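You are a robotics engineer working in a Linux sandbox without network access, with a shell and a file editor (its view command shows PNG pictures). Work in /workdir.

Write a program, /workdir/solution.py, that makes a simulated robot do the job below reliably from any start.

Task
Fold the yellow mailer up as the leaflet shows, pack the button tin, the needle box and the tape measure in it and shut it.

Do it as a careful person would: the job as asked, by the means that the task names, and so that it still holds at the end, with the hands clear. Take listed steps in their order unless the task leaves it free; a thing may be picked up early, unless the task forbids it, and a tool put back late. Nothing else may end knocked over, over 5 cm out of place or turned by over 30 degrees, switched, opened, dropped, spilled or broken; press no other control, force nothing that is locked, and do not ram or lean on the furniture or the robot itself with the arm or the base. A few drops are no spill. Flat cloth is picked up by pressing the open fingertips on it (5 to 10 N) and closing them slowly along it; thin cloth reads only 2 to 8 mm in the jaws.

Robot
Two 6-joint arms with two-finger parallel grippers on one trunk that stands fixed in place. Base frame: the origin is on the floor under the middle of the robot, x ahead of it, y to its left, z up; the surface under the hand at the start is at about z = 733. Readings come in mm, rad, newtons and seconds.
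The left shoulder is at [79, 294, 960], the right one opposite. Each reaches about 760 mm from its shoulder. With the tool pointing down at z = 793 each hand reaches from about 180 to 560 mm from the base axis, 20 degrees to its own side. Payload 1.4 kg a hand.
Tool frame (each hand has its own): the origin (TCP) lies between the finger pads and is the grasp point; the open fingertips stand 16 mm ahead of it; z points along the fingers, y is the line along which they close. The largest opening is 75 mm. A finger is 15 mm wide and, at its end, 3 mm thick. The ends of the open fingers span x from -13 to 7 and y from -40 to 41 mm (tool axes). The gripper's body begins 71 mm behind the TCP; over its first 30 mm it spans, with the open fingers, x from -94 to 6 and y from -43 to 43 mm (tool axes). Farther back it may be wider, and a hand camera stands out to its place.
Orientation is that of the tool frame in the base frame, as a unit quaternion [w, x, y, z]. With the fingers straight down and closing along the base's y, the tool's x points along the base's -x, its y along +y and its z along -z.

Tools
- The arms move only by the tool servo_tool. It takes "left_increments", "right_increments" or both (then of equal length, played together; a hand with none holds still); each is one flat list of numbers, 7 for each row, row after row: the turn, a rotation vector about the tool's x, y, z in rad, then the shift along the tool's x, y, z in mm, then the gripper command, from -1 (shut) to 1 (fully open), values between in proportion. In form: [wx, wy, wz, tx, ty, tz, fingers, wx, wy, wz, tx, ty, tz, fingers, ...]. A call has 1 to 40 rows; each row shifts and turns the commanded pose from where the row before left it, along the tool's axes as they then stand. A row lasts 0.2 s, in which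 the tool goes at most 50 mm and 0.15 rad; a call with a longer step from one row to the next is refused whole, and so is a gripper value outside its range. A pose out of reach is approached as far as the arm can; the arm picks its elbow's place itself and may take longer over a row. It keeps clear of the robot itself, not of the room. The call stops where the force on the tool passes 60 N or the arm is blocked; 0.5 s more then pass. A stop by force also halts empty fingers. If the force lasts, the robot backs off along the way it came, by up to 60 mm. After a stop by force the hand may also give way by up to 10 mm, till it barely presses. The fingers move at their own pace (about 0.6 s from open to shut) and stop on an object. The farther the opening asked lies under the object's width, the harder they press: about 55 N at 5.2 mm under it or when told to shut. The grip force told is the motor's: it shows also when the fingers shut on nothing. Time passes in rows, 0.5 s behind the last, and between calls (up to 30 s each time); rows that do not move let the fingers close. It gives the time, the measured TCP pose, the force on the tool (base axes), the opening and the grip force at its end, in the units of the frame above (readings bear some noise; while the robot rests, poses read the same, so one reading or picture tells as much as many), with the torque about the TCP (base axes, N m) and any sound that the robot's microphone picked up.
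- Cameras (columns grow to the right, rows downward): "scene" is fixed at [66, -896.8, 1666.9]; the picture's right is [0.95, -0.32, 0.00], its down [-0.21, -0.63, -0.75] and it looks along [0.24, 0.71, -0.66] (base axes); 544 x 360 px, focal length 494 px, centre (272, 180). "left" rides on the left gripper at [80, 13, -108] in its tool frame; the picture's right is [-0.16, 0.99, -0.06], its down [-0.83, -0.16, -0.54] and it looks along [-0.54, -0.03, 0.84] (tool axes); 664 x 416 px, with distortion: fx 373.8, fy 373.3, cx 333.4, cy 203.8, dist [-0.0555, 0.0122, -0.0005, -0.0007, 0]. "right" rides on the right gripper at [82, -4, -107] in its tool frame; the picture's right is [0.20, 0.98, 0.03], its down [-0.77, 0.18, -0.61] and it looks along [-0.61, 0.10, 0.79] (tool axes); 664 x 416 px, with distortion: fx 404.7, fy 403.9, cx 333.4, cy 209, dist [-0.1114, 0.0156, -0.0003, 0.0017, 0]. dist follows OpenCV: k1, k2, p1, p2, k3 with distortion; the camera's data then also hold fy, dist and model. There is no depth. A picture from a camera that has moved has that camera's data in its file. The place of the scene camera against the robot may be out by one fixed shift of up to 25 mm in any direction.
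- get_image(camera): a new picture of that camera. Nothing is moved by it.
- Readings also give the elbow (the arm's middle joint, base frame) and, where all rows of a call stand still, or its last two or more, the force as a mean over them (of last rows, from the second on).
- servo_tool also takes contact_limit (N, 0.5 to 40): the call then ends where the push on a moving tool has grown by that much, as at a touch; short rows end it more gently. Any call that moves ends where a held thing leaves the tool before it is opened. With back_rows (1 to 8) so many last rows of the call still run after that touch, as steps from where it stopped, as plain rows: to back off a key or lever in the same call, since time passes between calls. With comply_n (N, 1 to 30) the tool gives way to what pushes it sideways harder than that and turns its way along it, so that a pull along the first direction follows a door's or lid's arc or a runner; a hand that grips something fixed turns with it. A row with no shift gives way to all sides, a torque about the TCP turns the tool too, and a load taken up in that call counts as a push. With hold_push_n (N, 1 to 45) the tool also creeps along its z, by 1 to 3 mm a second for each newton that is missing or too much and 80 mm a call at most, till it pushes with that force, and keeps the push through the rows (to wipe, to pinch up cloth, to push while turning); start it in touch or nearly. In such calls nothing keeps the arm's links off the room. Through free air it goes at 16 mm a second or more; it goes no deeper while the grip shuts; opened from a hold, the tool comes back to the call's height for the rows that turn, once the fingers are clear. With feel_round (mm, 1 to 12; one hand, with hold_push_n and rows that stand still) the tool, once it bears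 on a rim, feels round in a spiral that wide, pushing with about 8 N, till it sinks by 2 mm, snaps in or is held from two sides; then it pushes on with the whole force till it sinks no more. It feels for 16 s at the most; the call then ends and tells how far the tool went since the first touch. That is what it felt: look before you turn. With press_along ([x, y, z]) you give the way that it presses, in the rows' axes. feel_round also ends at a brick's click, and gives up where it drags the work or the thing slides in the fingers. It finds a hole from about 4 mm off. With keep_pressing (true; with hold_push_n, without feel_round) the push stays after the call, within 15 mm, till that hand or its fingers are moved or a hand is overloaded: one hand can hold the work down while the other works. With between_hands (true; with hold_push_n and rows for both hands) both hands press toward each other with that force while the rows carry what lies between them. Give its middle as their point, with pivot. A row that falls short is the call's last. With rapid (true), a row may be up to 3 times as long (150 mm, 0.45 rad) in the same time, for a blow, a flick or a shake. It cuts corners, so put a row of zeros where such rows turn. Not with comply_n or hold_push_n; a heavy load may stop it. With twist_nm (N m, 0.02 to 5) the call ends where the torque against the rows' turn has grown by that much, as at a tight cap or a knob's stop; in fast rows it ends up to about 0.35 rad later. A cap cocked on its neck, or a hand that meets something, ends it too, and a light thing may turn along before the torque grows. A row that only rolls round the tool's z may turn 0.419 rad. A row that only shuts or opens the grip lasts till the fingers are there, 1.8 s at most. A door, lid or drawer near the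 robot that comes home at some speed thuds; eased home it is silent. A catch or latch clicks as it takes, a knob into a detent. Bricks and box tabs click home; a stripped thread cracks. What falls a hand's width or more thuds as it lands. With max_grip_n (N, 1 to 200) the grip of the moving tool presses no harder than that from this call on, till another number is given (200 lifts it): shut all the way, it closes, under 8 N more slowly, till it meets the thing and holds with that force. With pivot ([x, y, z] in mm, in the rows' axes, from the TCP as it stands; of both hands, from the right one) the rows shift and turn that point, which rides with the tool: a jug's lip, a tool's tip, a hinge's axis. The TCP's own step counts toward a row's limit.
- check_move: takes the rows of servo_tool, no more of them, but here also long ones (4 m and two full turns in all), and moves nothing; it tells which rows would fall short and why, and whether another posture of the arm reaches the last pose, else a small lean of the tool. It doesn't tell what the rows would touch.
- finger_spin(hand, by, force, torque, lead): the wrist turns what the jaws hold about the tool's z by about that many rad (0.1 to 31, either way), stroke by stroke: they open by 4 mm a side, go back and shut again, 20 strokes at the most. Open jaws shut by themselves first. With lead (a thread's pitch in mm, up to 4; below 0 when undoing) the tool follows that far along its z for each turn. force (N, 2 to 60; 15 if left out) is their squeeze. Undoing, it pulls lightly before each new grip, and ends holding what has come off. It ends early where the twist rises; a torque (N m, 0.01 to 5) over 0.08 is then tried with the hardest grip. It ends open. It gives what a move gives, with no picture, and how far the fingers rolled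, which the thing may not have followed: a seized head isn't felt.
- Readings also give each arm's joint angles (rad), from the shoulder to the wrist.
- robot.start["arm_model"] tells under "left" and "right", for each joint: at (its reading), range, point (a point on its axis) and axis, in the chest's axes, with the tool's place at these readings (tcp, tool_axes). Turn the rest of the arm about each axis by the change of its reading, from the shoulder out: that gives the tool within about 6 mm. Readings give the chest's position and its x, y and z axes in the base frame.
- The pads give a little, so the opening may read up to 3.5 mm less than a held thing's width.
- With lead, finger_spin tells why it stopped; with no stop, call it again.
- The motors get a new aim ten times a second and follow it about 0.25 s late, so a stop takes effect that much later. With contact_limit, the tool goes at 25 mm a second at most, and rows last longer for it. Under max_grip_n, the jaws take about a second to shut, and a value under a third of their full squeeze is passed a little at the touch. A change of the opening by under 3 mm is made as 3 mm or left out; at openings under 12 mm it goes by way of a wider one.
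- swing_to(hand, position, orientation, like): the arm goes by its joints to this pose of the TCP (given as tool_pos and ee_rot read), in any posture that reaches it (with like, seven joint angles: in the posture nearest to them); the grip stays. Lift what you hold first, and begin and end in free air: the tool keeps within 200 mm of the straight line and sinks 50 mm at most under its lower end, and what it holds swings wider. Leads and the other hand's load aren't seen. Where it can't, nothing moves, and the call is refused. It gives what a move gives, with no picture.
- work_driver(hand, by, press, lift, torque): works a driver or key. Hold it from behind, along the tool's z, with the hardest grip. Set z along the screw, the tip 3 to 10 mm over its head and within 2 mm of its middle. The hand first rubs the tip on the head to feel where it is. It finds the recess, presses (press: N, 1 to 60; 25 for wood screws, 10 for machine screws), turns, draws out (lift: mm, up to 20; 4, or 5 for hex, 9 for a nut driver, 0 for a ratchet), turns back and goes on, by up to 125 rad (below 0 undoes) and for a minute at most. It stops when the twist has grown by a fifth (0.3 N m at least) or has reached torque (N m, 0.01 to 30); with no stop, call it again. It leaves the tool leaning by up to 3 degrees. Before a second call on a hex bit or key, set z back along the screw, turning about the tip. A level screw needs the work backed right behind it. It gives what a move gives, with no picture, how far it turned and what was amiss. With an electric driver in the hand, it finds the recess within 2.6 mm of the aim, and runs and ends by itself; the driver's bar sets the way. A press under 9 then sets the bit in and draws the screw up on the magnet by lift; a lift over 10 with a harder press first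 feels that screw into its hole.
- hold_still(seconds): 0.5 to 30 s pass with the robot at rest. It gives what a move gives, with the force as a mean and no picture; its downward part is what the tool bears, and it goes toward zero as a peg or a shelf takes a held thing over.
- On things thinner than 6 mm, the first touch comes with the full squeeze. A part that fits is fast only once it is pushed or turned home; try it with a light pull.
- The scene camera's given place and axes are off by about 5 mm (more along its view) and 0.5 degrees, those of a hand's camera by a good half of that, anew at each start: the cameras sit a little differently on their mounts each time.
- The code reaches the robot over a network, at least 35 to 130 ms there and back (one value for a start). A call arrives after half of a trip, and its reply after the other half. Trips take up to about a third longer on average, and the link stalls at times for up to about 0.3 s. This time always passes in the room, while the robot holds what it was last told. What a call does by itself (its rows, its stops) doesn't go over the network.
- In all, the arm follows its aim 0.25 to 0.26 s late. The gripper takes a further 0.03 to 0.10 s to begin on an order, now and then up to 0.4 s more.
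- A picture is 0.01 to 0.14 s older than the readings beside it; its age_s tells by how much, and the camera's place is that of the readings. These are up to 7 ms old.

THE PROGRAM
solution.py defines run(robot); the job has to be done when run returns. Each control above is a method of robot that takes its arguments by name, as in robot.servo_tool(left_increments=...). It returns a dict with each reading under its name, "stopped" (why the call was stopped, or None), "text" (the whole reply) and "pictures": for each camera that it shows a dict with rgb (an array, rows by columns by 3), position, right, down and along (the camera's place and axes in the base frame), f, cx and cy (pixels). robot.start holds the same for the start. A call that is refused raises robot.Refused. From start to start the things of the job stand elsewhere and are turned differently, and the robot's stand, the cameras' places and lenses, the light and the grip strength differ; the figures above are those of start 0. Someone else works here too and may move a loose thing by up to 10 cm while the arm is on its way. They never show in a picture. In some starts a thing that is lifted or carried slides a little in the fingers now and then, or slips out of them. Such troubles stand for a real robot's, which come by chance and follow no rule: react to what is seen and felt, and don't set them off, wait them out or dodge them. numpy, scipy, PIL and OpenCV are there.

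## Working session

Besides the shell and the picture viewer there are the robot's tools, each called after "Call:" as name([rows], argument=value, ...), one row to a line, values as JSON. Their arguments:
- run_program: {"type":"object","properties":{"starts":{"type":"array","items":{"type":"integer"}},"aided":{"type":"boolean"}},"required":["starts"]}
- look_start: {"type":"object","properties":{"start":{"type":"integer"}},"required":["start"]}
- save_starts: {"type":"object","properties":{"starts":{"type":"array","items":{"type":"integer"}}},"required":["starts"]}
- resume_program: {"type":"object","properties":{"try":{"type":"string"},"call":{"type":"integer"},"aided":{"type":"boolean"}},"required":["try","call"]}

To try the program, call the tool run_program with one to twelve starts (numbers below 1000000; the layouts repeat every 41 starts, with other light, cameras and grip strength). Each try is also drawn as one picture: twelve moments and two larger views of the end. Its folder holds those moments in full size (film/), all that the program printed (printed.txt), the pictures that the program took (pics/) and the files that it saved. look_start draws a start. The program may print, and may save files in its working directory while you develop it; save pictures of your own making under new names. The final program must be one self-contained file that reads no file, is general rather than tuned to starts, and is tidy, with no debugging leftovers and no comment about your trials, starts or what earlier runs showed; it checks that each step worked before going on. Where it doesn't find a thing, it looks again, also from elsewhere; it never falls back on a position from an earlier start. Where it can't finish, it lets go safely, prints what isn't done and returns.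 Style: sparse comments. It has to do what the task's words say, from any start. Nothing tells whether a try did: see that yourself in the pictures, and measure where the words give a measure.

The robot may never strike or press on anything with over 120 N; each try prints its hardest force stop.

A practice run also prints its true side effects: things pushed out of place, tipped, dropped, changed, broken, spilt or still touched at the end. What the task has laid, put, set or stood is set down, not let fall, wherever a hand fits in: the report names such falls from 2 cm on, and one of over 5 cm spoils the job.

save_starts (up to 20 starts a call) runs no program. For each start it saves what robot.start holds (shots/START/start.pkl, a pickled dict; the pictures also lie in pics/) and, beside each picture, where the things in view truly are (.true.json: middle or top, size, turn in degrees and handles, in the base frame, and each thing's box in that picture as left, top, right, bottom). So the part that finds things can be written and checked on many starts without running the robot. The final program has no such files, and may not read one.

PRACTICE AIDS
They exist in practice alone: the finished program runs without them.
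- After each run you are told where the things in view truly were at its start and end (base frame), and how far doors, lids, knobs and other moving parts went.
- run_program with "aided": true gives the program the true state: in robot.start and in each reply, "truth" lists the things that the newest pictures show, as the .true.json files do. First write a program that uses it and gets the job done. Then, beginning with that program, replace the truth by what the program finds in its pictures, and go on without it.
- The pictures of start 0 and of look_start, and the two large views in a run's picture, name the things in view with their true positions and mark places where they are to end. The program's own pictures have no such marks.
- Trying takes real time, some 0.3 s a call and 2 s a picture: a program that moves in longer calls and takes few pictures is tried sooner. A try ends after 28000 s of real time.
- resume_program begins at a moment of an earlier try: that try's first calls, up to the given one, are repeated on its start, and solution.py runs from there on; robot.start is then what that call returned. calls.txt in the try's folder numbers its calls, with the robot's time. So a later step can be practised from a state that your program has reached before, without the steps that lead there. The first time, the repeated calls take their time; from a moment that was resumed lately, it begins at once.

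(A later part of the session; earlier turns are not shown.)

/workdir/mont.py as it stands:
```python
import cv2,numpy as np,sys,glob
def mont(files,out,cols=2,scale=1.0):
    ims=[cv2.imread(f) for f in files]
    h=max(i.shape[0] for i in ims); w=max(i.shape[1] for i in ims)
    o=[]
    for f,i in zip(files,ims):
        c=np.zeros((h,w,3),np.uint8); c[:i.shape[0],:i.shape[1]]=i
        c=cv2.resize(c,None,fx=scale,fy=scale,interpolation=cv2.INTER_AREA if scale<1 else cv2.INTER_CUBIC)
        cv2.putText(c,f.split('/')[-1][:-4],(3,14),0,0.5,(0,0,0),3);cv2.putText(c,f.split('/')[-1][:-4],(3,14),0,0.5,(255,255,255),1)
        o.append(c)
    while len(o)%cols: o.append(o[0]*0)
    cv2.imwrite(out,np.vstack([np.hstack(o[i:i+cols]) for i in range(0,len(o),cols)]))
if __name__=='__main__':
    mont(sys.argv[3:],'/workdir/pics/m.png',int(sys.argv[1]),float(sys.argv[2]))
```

```bash
cd /workdir && ls src && cat src/kin.py src/cam.py src/arm.py
```

```text
arm.py
cam.py
dev.py
e1.py
e10.py
e11.py
e12.py
e2.py
e3.py
e4.py
e5.py
e6.py
e7.py
e8.py
e9.py
kin.py
rig.py
rig0.py
import numpy as np
import cv2
from scipy.optimize import least_squares
from scipy.spatial.transform import Rotation as Rot

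HANDS = ('left', 'right')
SIDE = {'left': 1.0, 'right': -1.0}
DOWN = np.diag([-1.0, 1.0, -1.0])
LOW = np.array([-2.583, -1.536, 0.035, -1.536, 0.035, -2.059])
HIGH = np.array([3.019, 2.059, 3.054, 1.536, 3.107, 2.059])
FLANGE = np.array([[0.0, 0, 1], [0, 1, 0], [-1, 0, 0]])
FORE, FORE_LEAN = np.hypot(245, 60), np.arctan2(60, 245)


def vec(*a):
    return np.array(a, float)


def unit(v):
    return np.asarray(v, float) / np.linalg.norm(v)


def rx(deg):
    c, s = np.cos(np.radians(deg)), np.sin(np.radians(deg))
    return np.array([[1, 0, 0], [0, c, -s], [0, s, c]])


def ry(deg):
    c, s = np.cos(np.radians(deg)), np.sin(np.radians(deg))
    return np.array([[c, 0, s], [0, 1, 0], [-s, 0, c]])


def rz(deg):
    c, s = np.cos(np.radians(deg)), np.sin(np.radians(deg))
    return np.array([[c, -s, 0], [s, c, 0], [0, 0, 1]])


def turn(w):
    return cv2.Rodrigues(np.asarray(w, float))[0]


def turn_of(R):
    return Rot.from_matrix(R).as_rotvec()


def from_quat(q):
    return Rot.from_quat([q[1], q[2], q[3], q[0]]).as_matrix()


def chain(hand, q):
    """Points on the six joint axes, the axes, and the tool's place and axes."""
    s, d = SIDE[hand], np.degrees(q)
    R0 = rz(-s * d[0])
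    p0 = vec(60, 300 * s, 960)
    p1 = p0 + 20 * R0[:, 0]
    R1 = R0 @ ry(d[1])
    p2 = p1 + 264 * R1[:, 2]
    R2 = R1 @ ry(d[2] - 90)
    p3 = p2 + R2 @ vec(245, 0, 60)
    R3 = R2 @ ry(d[3])
    p4 = p3 + 74 * R3[:, 0]
    R4 = R3 @ rz(s * (d[4] - 90))
    R = R4 @ rx(-s * d[5]) @ FLANGE
    axes = [vec(0, 0, -s), R0[:, 1], R0[:, 1], R0[:, 1], s * R3[:, 2], -s * R4[:, 0]]
    return np.array([p0, p1, p2, p3, p4, p4]), np.array(axes), p4 + R @ vec(44, 0, 166.3), R


def solve_arm(hand, p, R):
    """Joint angles for a tool pose, and the room (rad) left to the nearest limit."""
    s = SIDE[hand]
    w = p - R @ vec(44, 0, 166.3) - vec(60, 300 * s, 960)
    yaw = np.arctan2(w[1], w[0])
    L = rz(-np.degrees(yaw)) @ R
    side, pitch = np.arcsin(np.clip(L[1, 2], -1, 1)), np.arctan2(-L[2, 2], L[0, 2])
    X = (ry(np.degrees(pitch)) @ rz(np.degrees(side))).T @ L @ FLANGE.T
    r, z = np.hypot(w[0], w[1]) - 20 - 74 * np.cos(pitch), w[2] + 74 * np.sin(pitch)
    span = np.hypot(r, z)
    bend = np.arccos(np.clip((span ** 2 - 264 ** 2 - FORE ** 2) / (2 * 264 * FORE), -1, 1))
    q1 = np.arctan2(r, z) - np.arctan2(FORE * np.sin(bend), 264 + FORE * np.cos(bend))
    q2 = bend + FORE_LEAN
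    q = vec(-s * yaw, q1, q2, pitch - q1 - q2 + np.pi / 2, np.pi / 2 + s * side,
            -s * np.arctan2(X[2, 1], X[1, 1]))
    return q, min((q - LOW).min(), (HIGH - q).min(), (264 + FORE - span) / 100)


class View:
    """A picture with its lens; p and R (columns right, down, along) are the camera's pose as told."""

    def __init__(self, pic):
        self.rgb = np.ascontiguousarray(pic['rgb'], np.uint8)
        self.h, self.w = self.rgb.shape[:2]
        self.f = vec(pic['f'], pic.get('fy', pic['f']))
        self.c = vec(pic['cx'] - 0.5, pic['cy'] - 0.5)
        self.dist = np.array(pic.get('dist', [0] * 5), float)
        self.p = np.array(pic['position'], float)
        self.R = Rot.from_matrix(np.array([pic['right'], pic['down'], pic['along']]).T).as_matrix()

    def pixels(self, X):
        """Pixels of points in the camera's axes, and whether they lie in the picture."""
        z = np.maximum(X[..., 2], 1.0)
        x, y = X[..., 0] / z, X[..., 1] / z
        k1, k2, p1, p2, k3 = self.dist
        r2 = np.minimum(x * x + y * y, 2.0)
        k = 1 + r2 * (k1 + r2 * (k2 + r2 * k3))
        uv = np.stack([x * k + 2 * p1 * x * y + p2 * (r2 + 2 * x * x),
                       y * k + p1 * (r2 + 2 * y * y) + 2 * p2 * x * y], -1) * self.f + self.c
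        seen = (X[..., 2] > 20) & (r2 < 2) & (uv > 2).all(-1) & (uv < vec(self.w, self.h) - 3).all(-1)
        return uv, seen

    def rays(self, uv):
        K = np.array([[self.f[0], 0, self.c[0]], [0, self.f[1], self.c[1]], [0, 0, 1]])
        stop = (cv2.TERM_CRITERIA_COUNT, 20, 0)
        xy = cv2.undistortPointsIter(np.asarray(uv, float).reshape(-1, 1, 2), K, self.dist, None, None, stop)
        return np.c_[xy[:, 0], np.ones(len(xy))]


# Expected size of an arm's reading errors: joint zeros, gains and sags (deg), link lengths,
# base shift and lean, tool shift, camera shift and lean.
ERRORS = np.r_[[2.5] * 6, [0.6] * 6, [0.5] * 6, [1.5] * 3, [8] * 3, [0.8] * 3, [1] * 3, [3] * 3, [0.4] * 3]
DRAG = np.radians([0.11, 0.45, 0.42, 0.28, 0.26, 0.26])
STIFFNESS = vec(78, 78, 78, 10.5, 10.5, 10) * 1000
FLEX = vec(0.25, 0.08, 0.08, 0.07, 0.07, 0.12)


class Arm:
    """Relates what an arm's motors read to where its tool truly is."""

    def __init__(self, hand):
        self.hand = hand
        self.errors = np.zeros(len(ERRORS))

    def terms(self, q):
        P, A, _, R = chain(self.hand, q)
        spots = np.array([(P[1] + P[2]) / 2, (P[2] + P[3]) / 2, (P[3] + P[4]) / 2,
                          P[4] + 30 * R[:, 2], P[4] + 80 * R[:, 2]])
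        weight = vec(13.7, 9.8, 4.4, 3.9, 6.9) / 1000
        lever = np.array([weight[max(j - 1, 0):] @ (spots[max(j - 1, 0):] - P[j]) for j in range(6)])
        load = (lever[:, 0] * A[:, 1] - lever[:, 1] * A[:, 0]) / vec(1, 8, 6, 1, 1, 1)
        return np.array([np.ones(6), q - vec(0.6, 0.7, 1.5, 0.7, 1.57, 0), load - vec(0, 0.8, 0.8, 0, 0, 0)])

    def true(self, q, errors=None, terms=None):
        e = self.errors if errors is None else errors
        terms = self.terms(q) if terms is None else terms
        P, _, p, R = chain(self.hand, q + np.radians((e[:18].reshape(3, 6) * terms).sum(0)))
        p = p + (e[18:21] / vec(264, FORE, 74)) @ (P[2:5] - P[1:4]) + R @ e[27:30]
        B = turn(np.radians(e[24:27]))
        return B @ (p - vec(400, 0, 750)) + vec(400, 0, 750) + e[21:24], B @ R

    def joints(self, p, R):
        """The readings at which the tool truly has this pose, and the room to the limits."""
        a, A = p, R
        for _ in range(3):
            b, B = self.true(solve_arm(self.hand, a, A)[0])
            a, A = a + p - b, R @ B.T @ A
        return solve_arm(self.hand, a, A)
```

```bash
cd /workdir && cat src/rig.py src/dev.py src/e12.py && cat dry.py b.sh v.sh
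```

```text
TIP = vec(0, 0, 16)


class Trouble(Exception):
    pass


class Pose:
    """Where a hand's fingertips (midway between them) are, its axes, its opening and the force it exerts."""

    def __init__(self, p, R, gap=0.0, push=(0, 0, 0)):
        self.p, self.R, self.gap, self.push = np.array(p, float), R, float(gap), np.array(push, float)

    def moved(self, d=(0, 0, 0), gap=None, push=(0, 0, 0)):
        return Pose(self.p + d, self.R, self.gap if gap is None else gap, push)

    def toward(self, other, t):
        return Pose(self.p + t * (other.p - self.p), self.R @ turn(t * turn_of(self.R.T @ other.R)),
                    self.gap + t * (other.gap - self.gap), self.push + t * (other.push - self.push))


def stance(camera, toward=0.0, tilt=0.0):
    """Tool axes: upright with the camera at this bearing, then tilted to point toward a bearing."""
    return rz(toward) @ ry(-tilt) @ rz(camera + 180 - toward) @ DOWN


class Rig:
    """Moves both hands through true poses."""

    def __init__(self, robot):
        self.robot, self.last = robot, robot.start
        self.arm = {h: Arm(h) for h in HANDS}
        self.sent, self.aim, self.q, self.lead = {}, {}, {}, {}
        for h in HANDS:
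            self.adopt(h)

    def read(self, h):
        return np.array(self.last[h + '_tool_pos']), from_quat(self.last[h + '_ee_rot'])

    def angles(self, h):
        """The joint angles, with the flex under load that the motors don't see."""
        q = solve_arm(h, *self.read(h))[0]
        return q - FLEX * (solve_arm(h, *self.sent[h])[0] - self.lead[h] - q)

    def at(self, h):
        p, R = self.arm[h].true(self.angles(h))
        return Pose(p + R @ TIP, R, self.last[h + '_opening'])

    def force(self, h):
        return np.array(self.last[h + '_force'])

    def adopt(self, h):
        gap = self.aim[h].gap if h in self.aim else None
        self.sent[h], self.lead[h] = self.read(h), np.zeros(6)
        self.q[h], self.aim[h] = self.angles(h), self.at(h).moved(gap=gap)

    def joints(self, h, pose):
        return self.arm[h].joints(pose.p - pose.R @ TIP, pose.R)

    def row(self, h, pose):
        q, room = self.joints(h, pose)
        if room < 0.005:
            raise Trouble('the %s hand cannot reach %s' % (h, pose.p.round()))
        # The command leads each joint by its friction.
        lead = self.lead[h]
        self.lead[h] = np.clip(lead + 3 * (q - self.q[h]), np.minimum(lead, -DRAG), np.maximum(lead, DRAG))
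        self.lead[h] += (np.clip(self.lead[h], -DRAG, DRAG) - self.lead[h]) * np.minimum(1, 10 * abs(q - self.q[h]))
        P, A, p, R = chain(h, q)
        wind = np.cross(A, p + R @ TIP - P) @ pose.push / STIFFNESS
        p, R = chain(h, q + self.lead[h] + wind)[2:]
        p0, R0 = self.sent[h]
        self.sent[h], self.aim[h], self.q[h] = (p, R), pose, q
        return [*turn_of(R0.T @ R), *(R0.T @ (p - p0)), np.clip(pose.gap / 37.5 - 1, -1, 1)]

    def play(self, paths, **options):
        for k in range(0, len(next(iter(paths.values()))), 40):
            rows = {h + '_increments': [float(x) for pose in path[k:k + 40] for x in self.row(h, pose)]
                    for h, path in paths.items()}
            self.last = self.robot.servo_tool(**rows, **options)
            notes = [l for l in self.last['text'].split('\n')
                     if not l.startswith(('left_', 'right_', 'left joints', 'right joints', 'chest', 't:', 'truth'))]
            if notes:
                print(notes)
            if self.last['stopped'] or 'short' in self.last['text']:
                for h in paths:
                    self.adopt(h)
                raise Trouble(str(notes))

    def go(self, ways, speed=120.0, rest=0, **options):
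        """Takes each named hand through its poses, in step with the other."""
        ways = {h: [w] if isinstance(w, Pose) else list(w) for h, w in ways.items()}
        paths = {h: [self.aim[h]] for h in ways}
        for i in range(max(map(len, ways.values()))):
            legs = {h: (paths[h][-1], w[min(i, len(w) - 1)]) for h, w in ways.items()}
            n = max(max(np.linalg.norm(b.p - a.p) / (0.2 * speed), np.linalg.norm(turn_of(a.R.T @ b.R)) / 0.125,
                        abs(b.gap - a.gap) / 25, np.linalg.norm(b.push - a.push) / 4, 1) for a, b in legs.values())
            n = int(np.ceil(n - 1e-6))
            for h, (a, b) in legs.items():
                paths[h] += [a.toward(b, (k + 1) / n) for k in range(n)]
        self.play({h: p[1:] + p[-1:] * rest for h, p in paths.items()}, **options)

    def settle(self, *hands, within=0.8):
        """Trims the commands of hands in free air till they stand where they should."""
        for _ in range(4):
            off = [h for h in hands if np.linalg.norm(self.at(h).p - self.aim[h].p) > within]
            if not off:
                return
            for h in off:
                self.lead[h] = np.clip(self.lead[h] + self.q[h] - self.angles(h), -3 * DRAG, 3 * DRAG)
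            self.play({h: [self.aim[h]] for h in off})

    def give(self, h, way):
        """How far (mm) the fingertips yield to a newton along this way."""
        P, A, p, R = chain(h, self.q[h])
        return np.sum((np.cross(A, p + R @ TIP - P) @ way) ** 2 / STIFFNESS)

    def bear(self, h, steps, force=0.0, most=12.0, speed=70.0):
        """Follows (pose, way) steps against a resistance, pushing along each way as hard as it takes."""
        for i, (pose, way) in enumerate(steps + steps[-1:] * 4):
            self.go({h: pose.moved(push=pose.push + force * way)}, speed)
            lag = (pose.p - self.at(h).p) @ way
            if i >= len(steps) - 1 and (abs(lag) < 1.2 or force >= most):
                break
            force = np.clip(force + lag / self.give(h, way), 0, most)
        return force, lag
np.set_printoptions(precision=1,suppress=True,linewidth=200)
import pickle,os
SHORT={'left':'L','right':'R','front':'f','back':'b','ear':'E','wall':'','outer':'out','inner':'in','top':'top','lid':'lid','wing':'W','tuck':'tuck','flap':''}
I=lambda v:'('+','.join('%d'%round(x) for x in v)+')'
class Count:
    def __init__(s,robot,n=0): s.r=robot;s.n=n;s.start=robot.start;s.Refused=robot.Refused
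    def __getattr__(s,k):
        def f(**kw):
            s.n+=1
            return getattr(s.r,k)(**kw)
        return f
class Dev:
    def __init__(s,robot,start=None):
        if start is None and robot.start['t']>0: start=int(os.getcwd().split('start')[-1])
        if start is None: start=min((13,37,38),key=lambda n:np.abs(np.subtract(pickle.load(open(f'/workdir/shots/{n}/start.pkl','rb'))['left_tool_pos'],robot.start['left_tool_pos'])).sum())
        s.dry=type(robot).__name__=='Fake';s.robot=Count(robot);s.rig=g=Rig(s.robot);s.T={};s.done=[];s.log=[]
        cal=pickle.load(open('/workdir/devcal.pkl','rb'))
        for h in HANDS: g.arm[h].errors=cal[str(start),h];g.adopt(h)
        if robot.start['t']>0:
            num=lambda k:np.array(k.split('.')[0].split('_'),float)
            f=max(['/workdir/ck/'+k for k in os.listdir('/workdir/ck') if abs(num(k)-num(s.key())).max()<3],key=os.path.getmtime)
            d=pickle.load(open(f,'rb'));s.robot.n=d.pop('n');s.done=d.pop('done',[]);s.o,s.M=d.pop('frame');s.T=d.pop('T')
            d['aim']={h:Pose(*v) for h,v in d['aim'].items()};g.__dict__.update(d)
        else:
            s.o,y={37:(vec(350,-85,739),-92),38:(vec(373,-48,728),-87.5),13:(vec(421,-17,737),-88.6)}[start];s.M=rz(y)
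    def key(s): return '_'.join('%d'%round(x) for x in s.rig.last['left_tool_pos']+s.rig.last['right_tool_pos'])
    def ck(s,name):
        if s.dry: return
        g=s.rig;g.last=s.robot.hold_still(seconds=.5);os.makedirs('/workdir/ck',exist_ok=True)
        pickle.dump(dict(done=s.done,n=s.robot.n,frame=(s.o,s.M),T=s.T,sent=g.sent,q=g.q,lead=g.lead,aim={h:(a.p,a.R,a.gap,a.push) for h,a in g.aim.items()}),open('/workdir/ck/%s.pkl'%s.key(),'wb'))
        print('CK',name,s.robot.n)
    def P(s,p,R,gap=0,finger=0,F=(0,0,0)): return Pose(s.o+s.M@(vec(*p)-R[:,1]*finger*(gap/2+1.5)),s.M@R,gap,s.M@vec(*F))
    def Q(s,side,p,st,gap=0,pad=(0,0,0),F=(0,0,0)):
        m=vec(side,1,1);R=stance(*st) if isinstance(st,tuple) else st
        R=m[:,None]*R*vec(1,side,1)
        return Pose(s.o+s.M@(m*p-R[:,1]*np.sign(R[:,1]@(m*pad))*gap/2),s.M@R,gap,s.M@(m*F))
    def loc(s,h,finger=0):
        a=s.rig.at(h);return s.M.T@(a.p+a.R[:,1]*finger*(a.gap/2)-s.o)
    def see(s,tag,*cams,frame=False,hands=HANDS,f=0):
        new={}
        if s.dry: return print(tag,end='; ')
        for c in cams or ('scene',):
            r=s.robot.get_image(camera=c)
            new.update({t['name']:t for t in r['truth']})
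            s.log.append(dict(tag=tag,cam=c,pic=r['pictures'][c],truth=r['truth'],sent=dict(s.rig.sent),read={k:v for k,v in s.rig.last.items() if k not in('pictures','truth')}))
        s.T.update(new)
        m=s.T['yellow mailer']
        o=' '.join('%s=%.0f'%(''.join(SHORT[w] for w in k.split()[2:]),t['now']) for k,t in sorted(new.items()) if abs(t.get('now',0))>.6)
        print(tag,'|',o,'| box',I(s.M.T@(m['centre']-s.o)),int(m['yaw']),m['tilt'],'|',*[f"{h[0]} e{I(s.M.T@(s.rig.at(h).p-s.rig.aim[h].p))} F{I(s.M.T@s.rig.force(h))} g{s.rig.last[h+'_opening']:.0f}" for h in hands])
        if frame: s.o[:2]=m['centre'][:2];s.M=rz(m['yaw'])
        return {k[14:]:t.get('now') for k,t in s.T.items()}
    def save(s): pickle.dump(s.log,open('log.pkl','wb'))
    def step(s,f,*a):
        name=f.__name__+str(a)
        if name not in s.done:
            f(*a);s.done.append(name);s.ck(name)
HAND={1:'right',-1:'left'}
def cs(a): return np.cos(np.radians(a)),np.sin(np.radians(a))
def run(robot):
    d=Dev(robot);g=d.rig;Q=d.Q
    W=lambda s,*v:d.M@(vec(s,1,1)*v)
    def hold(s,x,y,st=(-90,180,35),z=3,F=22):
        h=HAND[s];up(s)
        g.go({h:[Q(s,(x,y,z+70),st),Q(s,(x,y,z+8),st)]})
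        g.go({h:[Q(s,(x,y,z+1),st),Q(s,(x,y,z+1),st,F=(0,0,-F))]},30)
    def up(s,z=70,x=0):
        h=HAND[s];g.go({h:[g.aim[h].moved(),g.aim[h].moved(d.M@(s*x,0,max(0,d.o[2]+z-g.aim[h].p[2])))]})
    def pry(s,hinge,edge,y,top,N=6):
        h=HAND[s];q=lambda p,F=(0,0,0):Q(s,p,(-90,180,7),60,(1,0,0),F);L=edge-hinge
        g.go({h:[q((edge+10,y,60)),q((edge+5,y,8))]})
        g.go({h:[q((edge+4,y,0),(0,0,-2)),q((edge,y,0),(-2,0,-4)),q((edge,y,0),(-N,0,-4))]},25)
        def arc(a,r,F=0,T=0):
            c,n=cs(a);return q((hinge+r*c,y,1+r*n),(-F*c-T*n,0,-F*n+T*c))
        g.go({h:[arc(a,L,N,min(a,25)/25) for a in np.linspace(0,top,5)]},50,rest=3);d.see('pry',h,hands=[h])
        g.go({h:[arc(top,L),arc(top-5,L+15)]},50);d.see('rel',h,hands=[])
    def ear(s,e):
        hold(-s,20,81*e)
        pry(s,95,149,81*e,28 if e>0 else 36)
    def spat(s):
        h=HAND[s];hold(-s,20,-45)
        q=lambda p,a=0:Q(s,p,rx(a)@stance(-90,180,64+a*.28),74,(0,0,-1))
        see=lambda t:d.see(t,h,hands=[h])
        g.go({h:[g.aim[h].moved((0,0,40)),q((165,101,50)),q((160,101,10))]})
        g.go({h:[q((155,101,1.5)),q((96,101,2))]},40);see('in')
        def arc(a,x=96):
            c,n=cs(a);return q((x,59+42*c+4*n,2+42*n),min(a,35)),W(s,0,-n,c)
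        print(g.bear(h,[arc(a) for a in (10,20,35,50,65,80,85)],2));see(85)
        d.see('s','scene')
        g.go({h:[arc(45)[0],arc(45,190)[0]]},60);see('rel')
    def over(s):
        h=HAND[s];hold(-s,75,-45,(195,180,42))
        q=lambda p:Q(s,p,(-75,195,55) if p[0]<100 else (-90,180,55))
        see=lambda t:d.see(t,h,hands=[h])
        def arc(a,r=50,x=78):
            c,n=cs(a);return q((x,59+r*c+7*n,1.5+r*n-7*c)),W(s,0,-n,c)
        g.go({h:[arc(36,x=170)[0],arc(36)[0]]},80);see('in')
        a0=55
        for A in (110,125,135):
            print(g.bear(h,[arc(a) for a in np.linspace(a0,A,6)],2));d.robot.hold_still(seconds=5);see(A)
            d.see('s','scene')
            g.go({h:[arc(a)[0] for a in (A-40,A-70)]},60);see('rel');a0=A-40
        g.go({h:arc(A-70,x=170)[0]})
    d.step(ear,1,1)
    d.step(spat,1)
    d.step(over,1)
    d.save()
# dry.py [start]: runs solution.py on an ideal robot, reports reach and clearances
import sys,pickle,numpy as np,runpy
from scipy.spatial import cKDTree
from scipy.spatial.transform import Rotation as Rot
S=runpy.run_path('solution.py');chain,solve=S['chain'],S['solve_arm']
def cloud(h,p,R,gap):
    L=[]
    for z in np.arange(16,-60,-5.):
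        t=np.interp(-z,[-16,5,50],[2.5,7,25]);xb=np.interp(-z,[-16,32,48],[-6,-50,-92])
        for x in np.linspace(xb,6,6):
            for s in(1,-1): L+=[(x,s*gap/2,z),(x,s*(gap/2+t),z)]
    L+=[(x,y,z) for x in np.linspace(-94,6,8) for y in np.linspace(-43,43,7) for z in(-71,-86)]
    L+=[(-44+32*np.cos(a),32*np.sin(a),z) for a in np.arange(0,6.28,.4) for z in range(-100,-200,-12)]
    L+=[(88+x,y,-120+z) for x in(-13,13) for y in(-13,13) for z in(-13,13)]+[(x,0,-130) for x in range(0,80,10)]
    P=chain(h,solve(h,p,R)[0])[0];u=np.random.RandomState(0).randn(60,3);u*=38/np.linalg.norm(u,axis=1)[:,None]
    return np.r_[np.array(L)@R.T+p,P[3]+u,(P[3]+P[4])/2+u]
class Fake:
    class Refused(Exception): pass
    def __init__(s,n):
        s.start=pickle.load(open(f'shots/{n}/start.pkl','rb'));s.r=dict(s.start,text='t:',stopped=None);s.n=0;s.dry=True
    def servo_tool(s,**k):
        s.n+=1;w={}
        def low(n,v,lim):
            if v<lim: w[n]=round(min(v,w.get(n,1e9)),2)
        rows={h:np.reshape(k[h+'_increments'],(-1,7)) for h in('left','right') if h+'_increments' in k}
        for i in range(len(next(iter(rows.values())))):
            C={}
            for h in('left','right'):
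                p,R=np.array(s.r[h+'_tool_pos']),S['from_quat'](s.r[h+'_ee_rot'])
                if h in rows:
                    r=rows[h][i];low('step',50-np.linalg.norm(r[3:6]),0);low('turn',.15-np.linalg.norm(r[:3]),0)
                    p=p+R@r[3:6];R=R@S['turn'](r[:3]);q=Rot.from_matrix(R).as_quat()
                    s.r.update({h+'_tool_pos':list(p),h+'_ee_rot':[q[3],*q[:3]],h+'_opening':(r[6]+1)*37.5})
                    low(h+' room',solve(h,p,R)[1],.08)
                C[h]=c=cloud(h,p,R,s.r[h+'_opening'])
                if h in rows: low(h+' body',np.hypot(np.maximum(c[:,0]-135,0),np.maximum(abs(c[:,2]-835)-50,0)).min(),18)
            low('hands',cKDTree(C['left']).query(C['right'])[0].min(),25)
        if w: print('   !',s.n,{k:float(v) for k,v in w.items()})
        return dict(s.r)
    def hold_still(s,**k): s.n+=1;return dict(s.r)
    def get_image(s,camera): s.n+=1;return dict(s.r,truth=[])
S['run'](Fake(int(sys.argv[1])))
cat src/kin.py src/cam.py src/arm.py src/rig.py src/dev.py src/$1.py > solution.py
# v.sh cols scale n [pattern]: last n pictures of the newest run
d=$(ls -dt runs/* | head -1); echo $d; python3 mont.py $1 $2 $(ls $d/pics/*$4.png | tail -$3)
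```

Call:
run_program(starts=[37], aided=true)

```text
start 37: the program ran to its end; ended at 104 s after 80 calls; force stops 0; side effects: mk box left inner is still touched; picture: runs/029_start37/film.png
truly, at the start (base frame, mm): yellow mailer middle [350.0, -85.0, 741.0], turned -92.0 degrees; button tin middle [355.0, 258.0, 751.0], turned 73.0 degrees; yellow mailer inside top [354.0, -86.0, 742.0], turned -92.0 degrees; needle box middle [380.0, -393.0, 750.0], turned -5.0 degrees; tape measure middle [513.0, 229.0, 748.0], turned -30.0 degrees; yellow mailer left front ear middle [268.0, 38.0, 741.0], turned to -0.0 degrees (shut 90.0, open 0.0); yellow mailer left wall top middle [355.0, 71.0, 741.0], turned to 0.0 degrees (shut 90.0, open 0.0); yellow mailer left outer wall middle [354.0, 41.0, 741.0], turned to -0.0 degrees (shut 90.0, open 0.0); yellow mailer left inner wall middle [356.0, 102.0, 741.0], turned to 0.0 degrees (shut 90.0, open 0.0); yellow mailer right front ear middle [261.0, -203.0, 741.0], turned to -0.0 degrees (shut 90.0, open 0.0); yellow mailer right outer wall middle [346.0, -211.0, 741.0], turned to -0.0 degrees (shut 90.0, open 0.0); yellow mailer front wall middle [264.0, -83.0, 741.0], turned to 0.0 degrees (shut 90.0, open 0.0); yellow mailer right wall top middle [345.0, -242.0, 741.0], turned to 0.0 degrees (shut 90.0, open 0.0); yellow mailer right inner wall middle [344.0, -272.0, 741.0], turned to 0.0 degrees (shut 90.0, open 0.0); yellow mailer left back ear middle [439.0, 33.0, 741.0], turned to 0.0 degrees (shut 90.0, open 0.0); yellow mailer right back ear middle [431.0, -209.0, 741.0], turned to 0.0 degrees (shut 90.0, open 0.0)
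truly, at the end (base frame, mm): yellow mailer middle [348.0, -87.0, 741.0], turned -93.0 degrees; button tin middle [355.0, 258.0, 751.0], turned 73.0 degrees; yellow mailer inside top [352.0, -87.0, 742.0], turned -93.0 degrees; needle box middle [380.0, -393.0, 750.0], turned -5.0 degrees; tape measure middle [513.0, 229.0, 748.0], turned -30.0 degrees; yellow mailer left front ear middle [269.0, 39.0, 741.0], turned to 0.2 degrees (shut 90.0, open 0.0); yellow mailer left outer wall middle [354.0, 39.0, 741.0], turned to -0.0 degrees (shut 90.0, open 0.0); yellow mailer right back ear middle [426.0, -211.0, 747.0], turned to 14.7 degrees (shut 90.0, open 0.0); yellow mailer left wall top middle [356.0, 70.0, 741.0], turned to -0.3 degrees (shut 90.0, open 0.0); yellow mailer front wall middle [262.0, -82.0, 741.0], turned to 1.3 degrees (shut 90.0, open 0.0); yellow mailer right inner wall middle [338.0, -273.0, 742.0], turned to -0.0 degrees (shut 90.0, open 0.0); yellow mailer right wall top middle [339.0, -243.0, 742.0], turned to -0.0 degrees (shut 90.0, open 0.0); yellow mailer left inner wall middle [357.0, 100.0, 741.0], turned to 0.3 degrees (shut 90.0, open 0.0); yellow mailer right outer wall middle [341.0, -212.0, 741.0], turned to 0.7 degrees (shut 90.0, open 0.0); yellow mailer right lid wing middle [515.0, -203.0, 741.0], turned to 0.0 degrees (shut 90.0, open 0.0); yellow mailer left back ear middle [439.0, 30.0, 741.0], turned to 0.0 degrees (shut 90.0, open 0.0)
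truly, parts that move: yellow mailer left front ear turns from 90 (shut) to 0 (open) degrees: -0 at the start, -0 to 0.2 on the way, 0.2 at the end; yellow mailer left wall top turns from 90 (shut) to 0 (open) degrees: 0 at the start, -0.3 to 0 on the way, -0.3 at the end; yellow mailer left outer wall turns from 90 (shut) to 0 (open) degrees: -0 at the start, -0 to 2.1 on the way, -0 at the end; yellow mailer left inner wall turns from 90 (shut) to 0 (open) degrees: 0 at the start, 0 to 0.3 on the way, 0.3 at the end; yellow mailer right front ear turns from 90 (shut) to 0 (open) degrees: -0 at the start, -0 to -0 on the way, 0 at the end; yellow mailer right outer wall turns from 90 (shut) to 0 (open) degrees: -0 at the start, -0 to 1.9 on the way, 0.7 at the end; yellow mailer front wall turns from 90 (shut) to 0 (open) degrees: 0 at the start, 0 to 9.6 on the way, 1.3 at the end; yellow mailer right wall top turns from 90 (shut) to 0 (open) degrees: 0 at the start, 0 to 0 on the way, -0 at the end
pry | RbE=25 | box (0,0,2) -92 0 | r e(-1,-3,-2) F(5,0,0) g60
rel | RbE=7 | box (0,0,2) -92 0 |
CK ear(1, 1) 10
in | RbE=22 | box (1,0,2) -92 0 | r e(6,3,1) F(3,1,0) g74
(np.float64(3.6469589291905224), np.float64(-3.8173207472833766))
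85 | b=8 f=9 Lout=2 RbE=30 Rout=2 | box (2,-11,11) -96 9 | r e(9,-5,-17) F(1,1,-4) g74
s | b=8 f=9 Lout=2 RbE=30 Rout=2 | box (2,-11,11) -96 9 | l e(-4,-15,1) F(0,-1,23) g0 r e(9,-5,-17) F(1,1,-4) g74
rel | f=1 Lout=1 RbE=15 Rout=1 | box (-1,-5,2) -93 0 | r e(0,0,-1) F(-3,-2,1) g74
CK spat(1,) 32
in | f=1 RbE=15 Rout=1 | box (2,-2,2) -93 0 | r e(0,1,-1) F(1,5,-1) g0
(np.float64(0.0), np.float64(-1.9138297969747098))
110 | f=1 RbE=15 Rout=1 | box (2,-2,2) -93 0 | r e(1,-2,-1) F(1,2,0) g0
s | f=1 RbE=15 Rout=1 | box (2,-2,2) -93 0 | l e(5,-1,1) F(6,-4,32) g0 r e(1,-2,-1) F(1,2,0) g0
rel | f=1 RbE=15 Rout=1 | box (2,-2,2) -93 0 | r e(1,0,-2) F(0,-3,1) g0
(np.float64(0.0), np.float64(-0.9691465273734665))
125 | f=1 RbE=15 Rout=1 | box (2,-2,2) -93 0 | r e(1,0,-1) F(1,5,-2) g0
s | f=1 RbE=15 Rout=1 | box (2,-2,2) -93 0 | l e(5,-1,1) F(5,-4,33) g0 r e(1,0,-1) F(1,5,-2) g0
rel | f=1 RbE=15 Rout=1 | box (2,-2,2) -93 0 | r e(2,0,-1) F(-1,-3,0) g0
(np.float64(0.0), np.float64(-1.9536862719744152))
135 | f=1 RbE=15 Rout=1 | box (2,-2,2) -93 0 | r e(1,-2,-1) F(0,1,-1) g0
s | f=1 RbE=15 Rout=1 | box (2,-2,2) -93 0 | l e(5,0,0) F(5,-3,33) g0 r e(1,-2,-1) F(0,1,-1) g0
rel | f=1 RbE=15 Rout=1 | box (2,-2,2) -93 0 | r e(0,1,-1) F(-1,-5,2) g0
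CK over(1,) 80
```

```bash
cd /workdir && ls runs/029_start37/pics/*.png | head -8; python3 mont.py 3 0.9 $(ls runs/029_start37/pics/*.png | head -6); cat runs/029_start37/calls.txt | sed -n 10,34p | cut -c1-150
```

```text
runs/029_start37/pics/000_left.png
runs/029_start37/pics/000_right.png
runs/029_start37/pics/000_scene.png
runs/029_start37/pics/009_right.png
runs/029_start37/pics/011_right.png
runs/029_start37/pics/020_right.png
runs/029_start37/pics/034_right.png
runs/029_start37/pics/035_scene.png
10 16.4 s hold_still
11 18.8 s servo_tool
12 21.2 s servo_tool
13 23.5 s servo_tool
14 26.5 s servo_tool
15 29.2 s servo_tool
16 29.3 s get_image
17 30.4 s servo_tool
18 31.4 s servo_tool
19 32.7 s servo_tool
20 33.5 s servo_tool
21 34.3 s servo_tool
22 35.2 s servo_tool
23 36.3 s servo_tool
24 37.1 s servo_tool
25 37.9 s servo_tool
26 38.8 s servo_tool
27 39.6 s servo_tool
28 39.7 s get_image
29 39.8 s get_image
30 42.7 s servo_tool
31 42.8 s get_image
32 43.9 s hold_still
33 46.5 s servo_tool
34 50.0 s servo_tool
```

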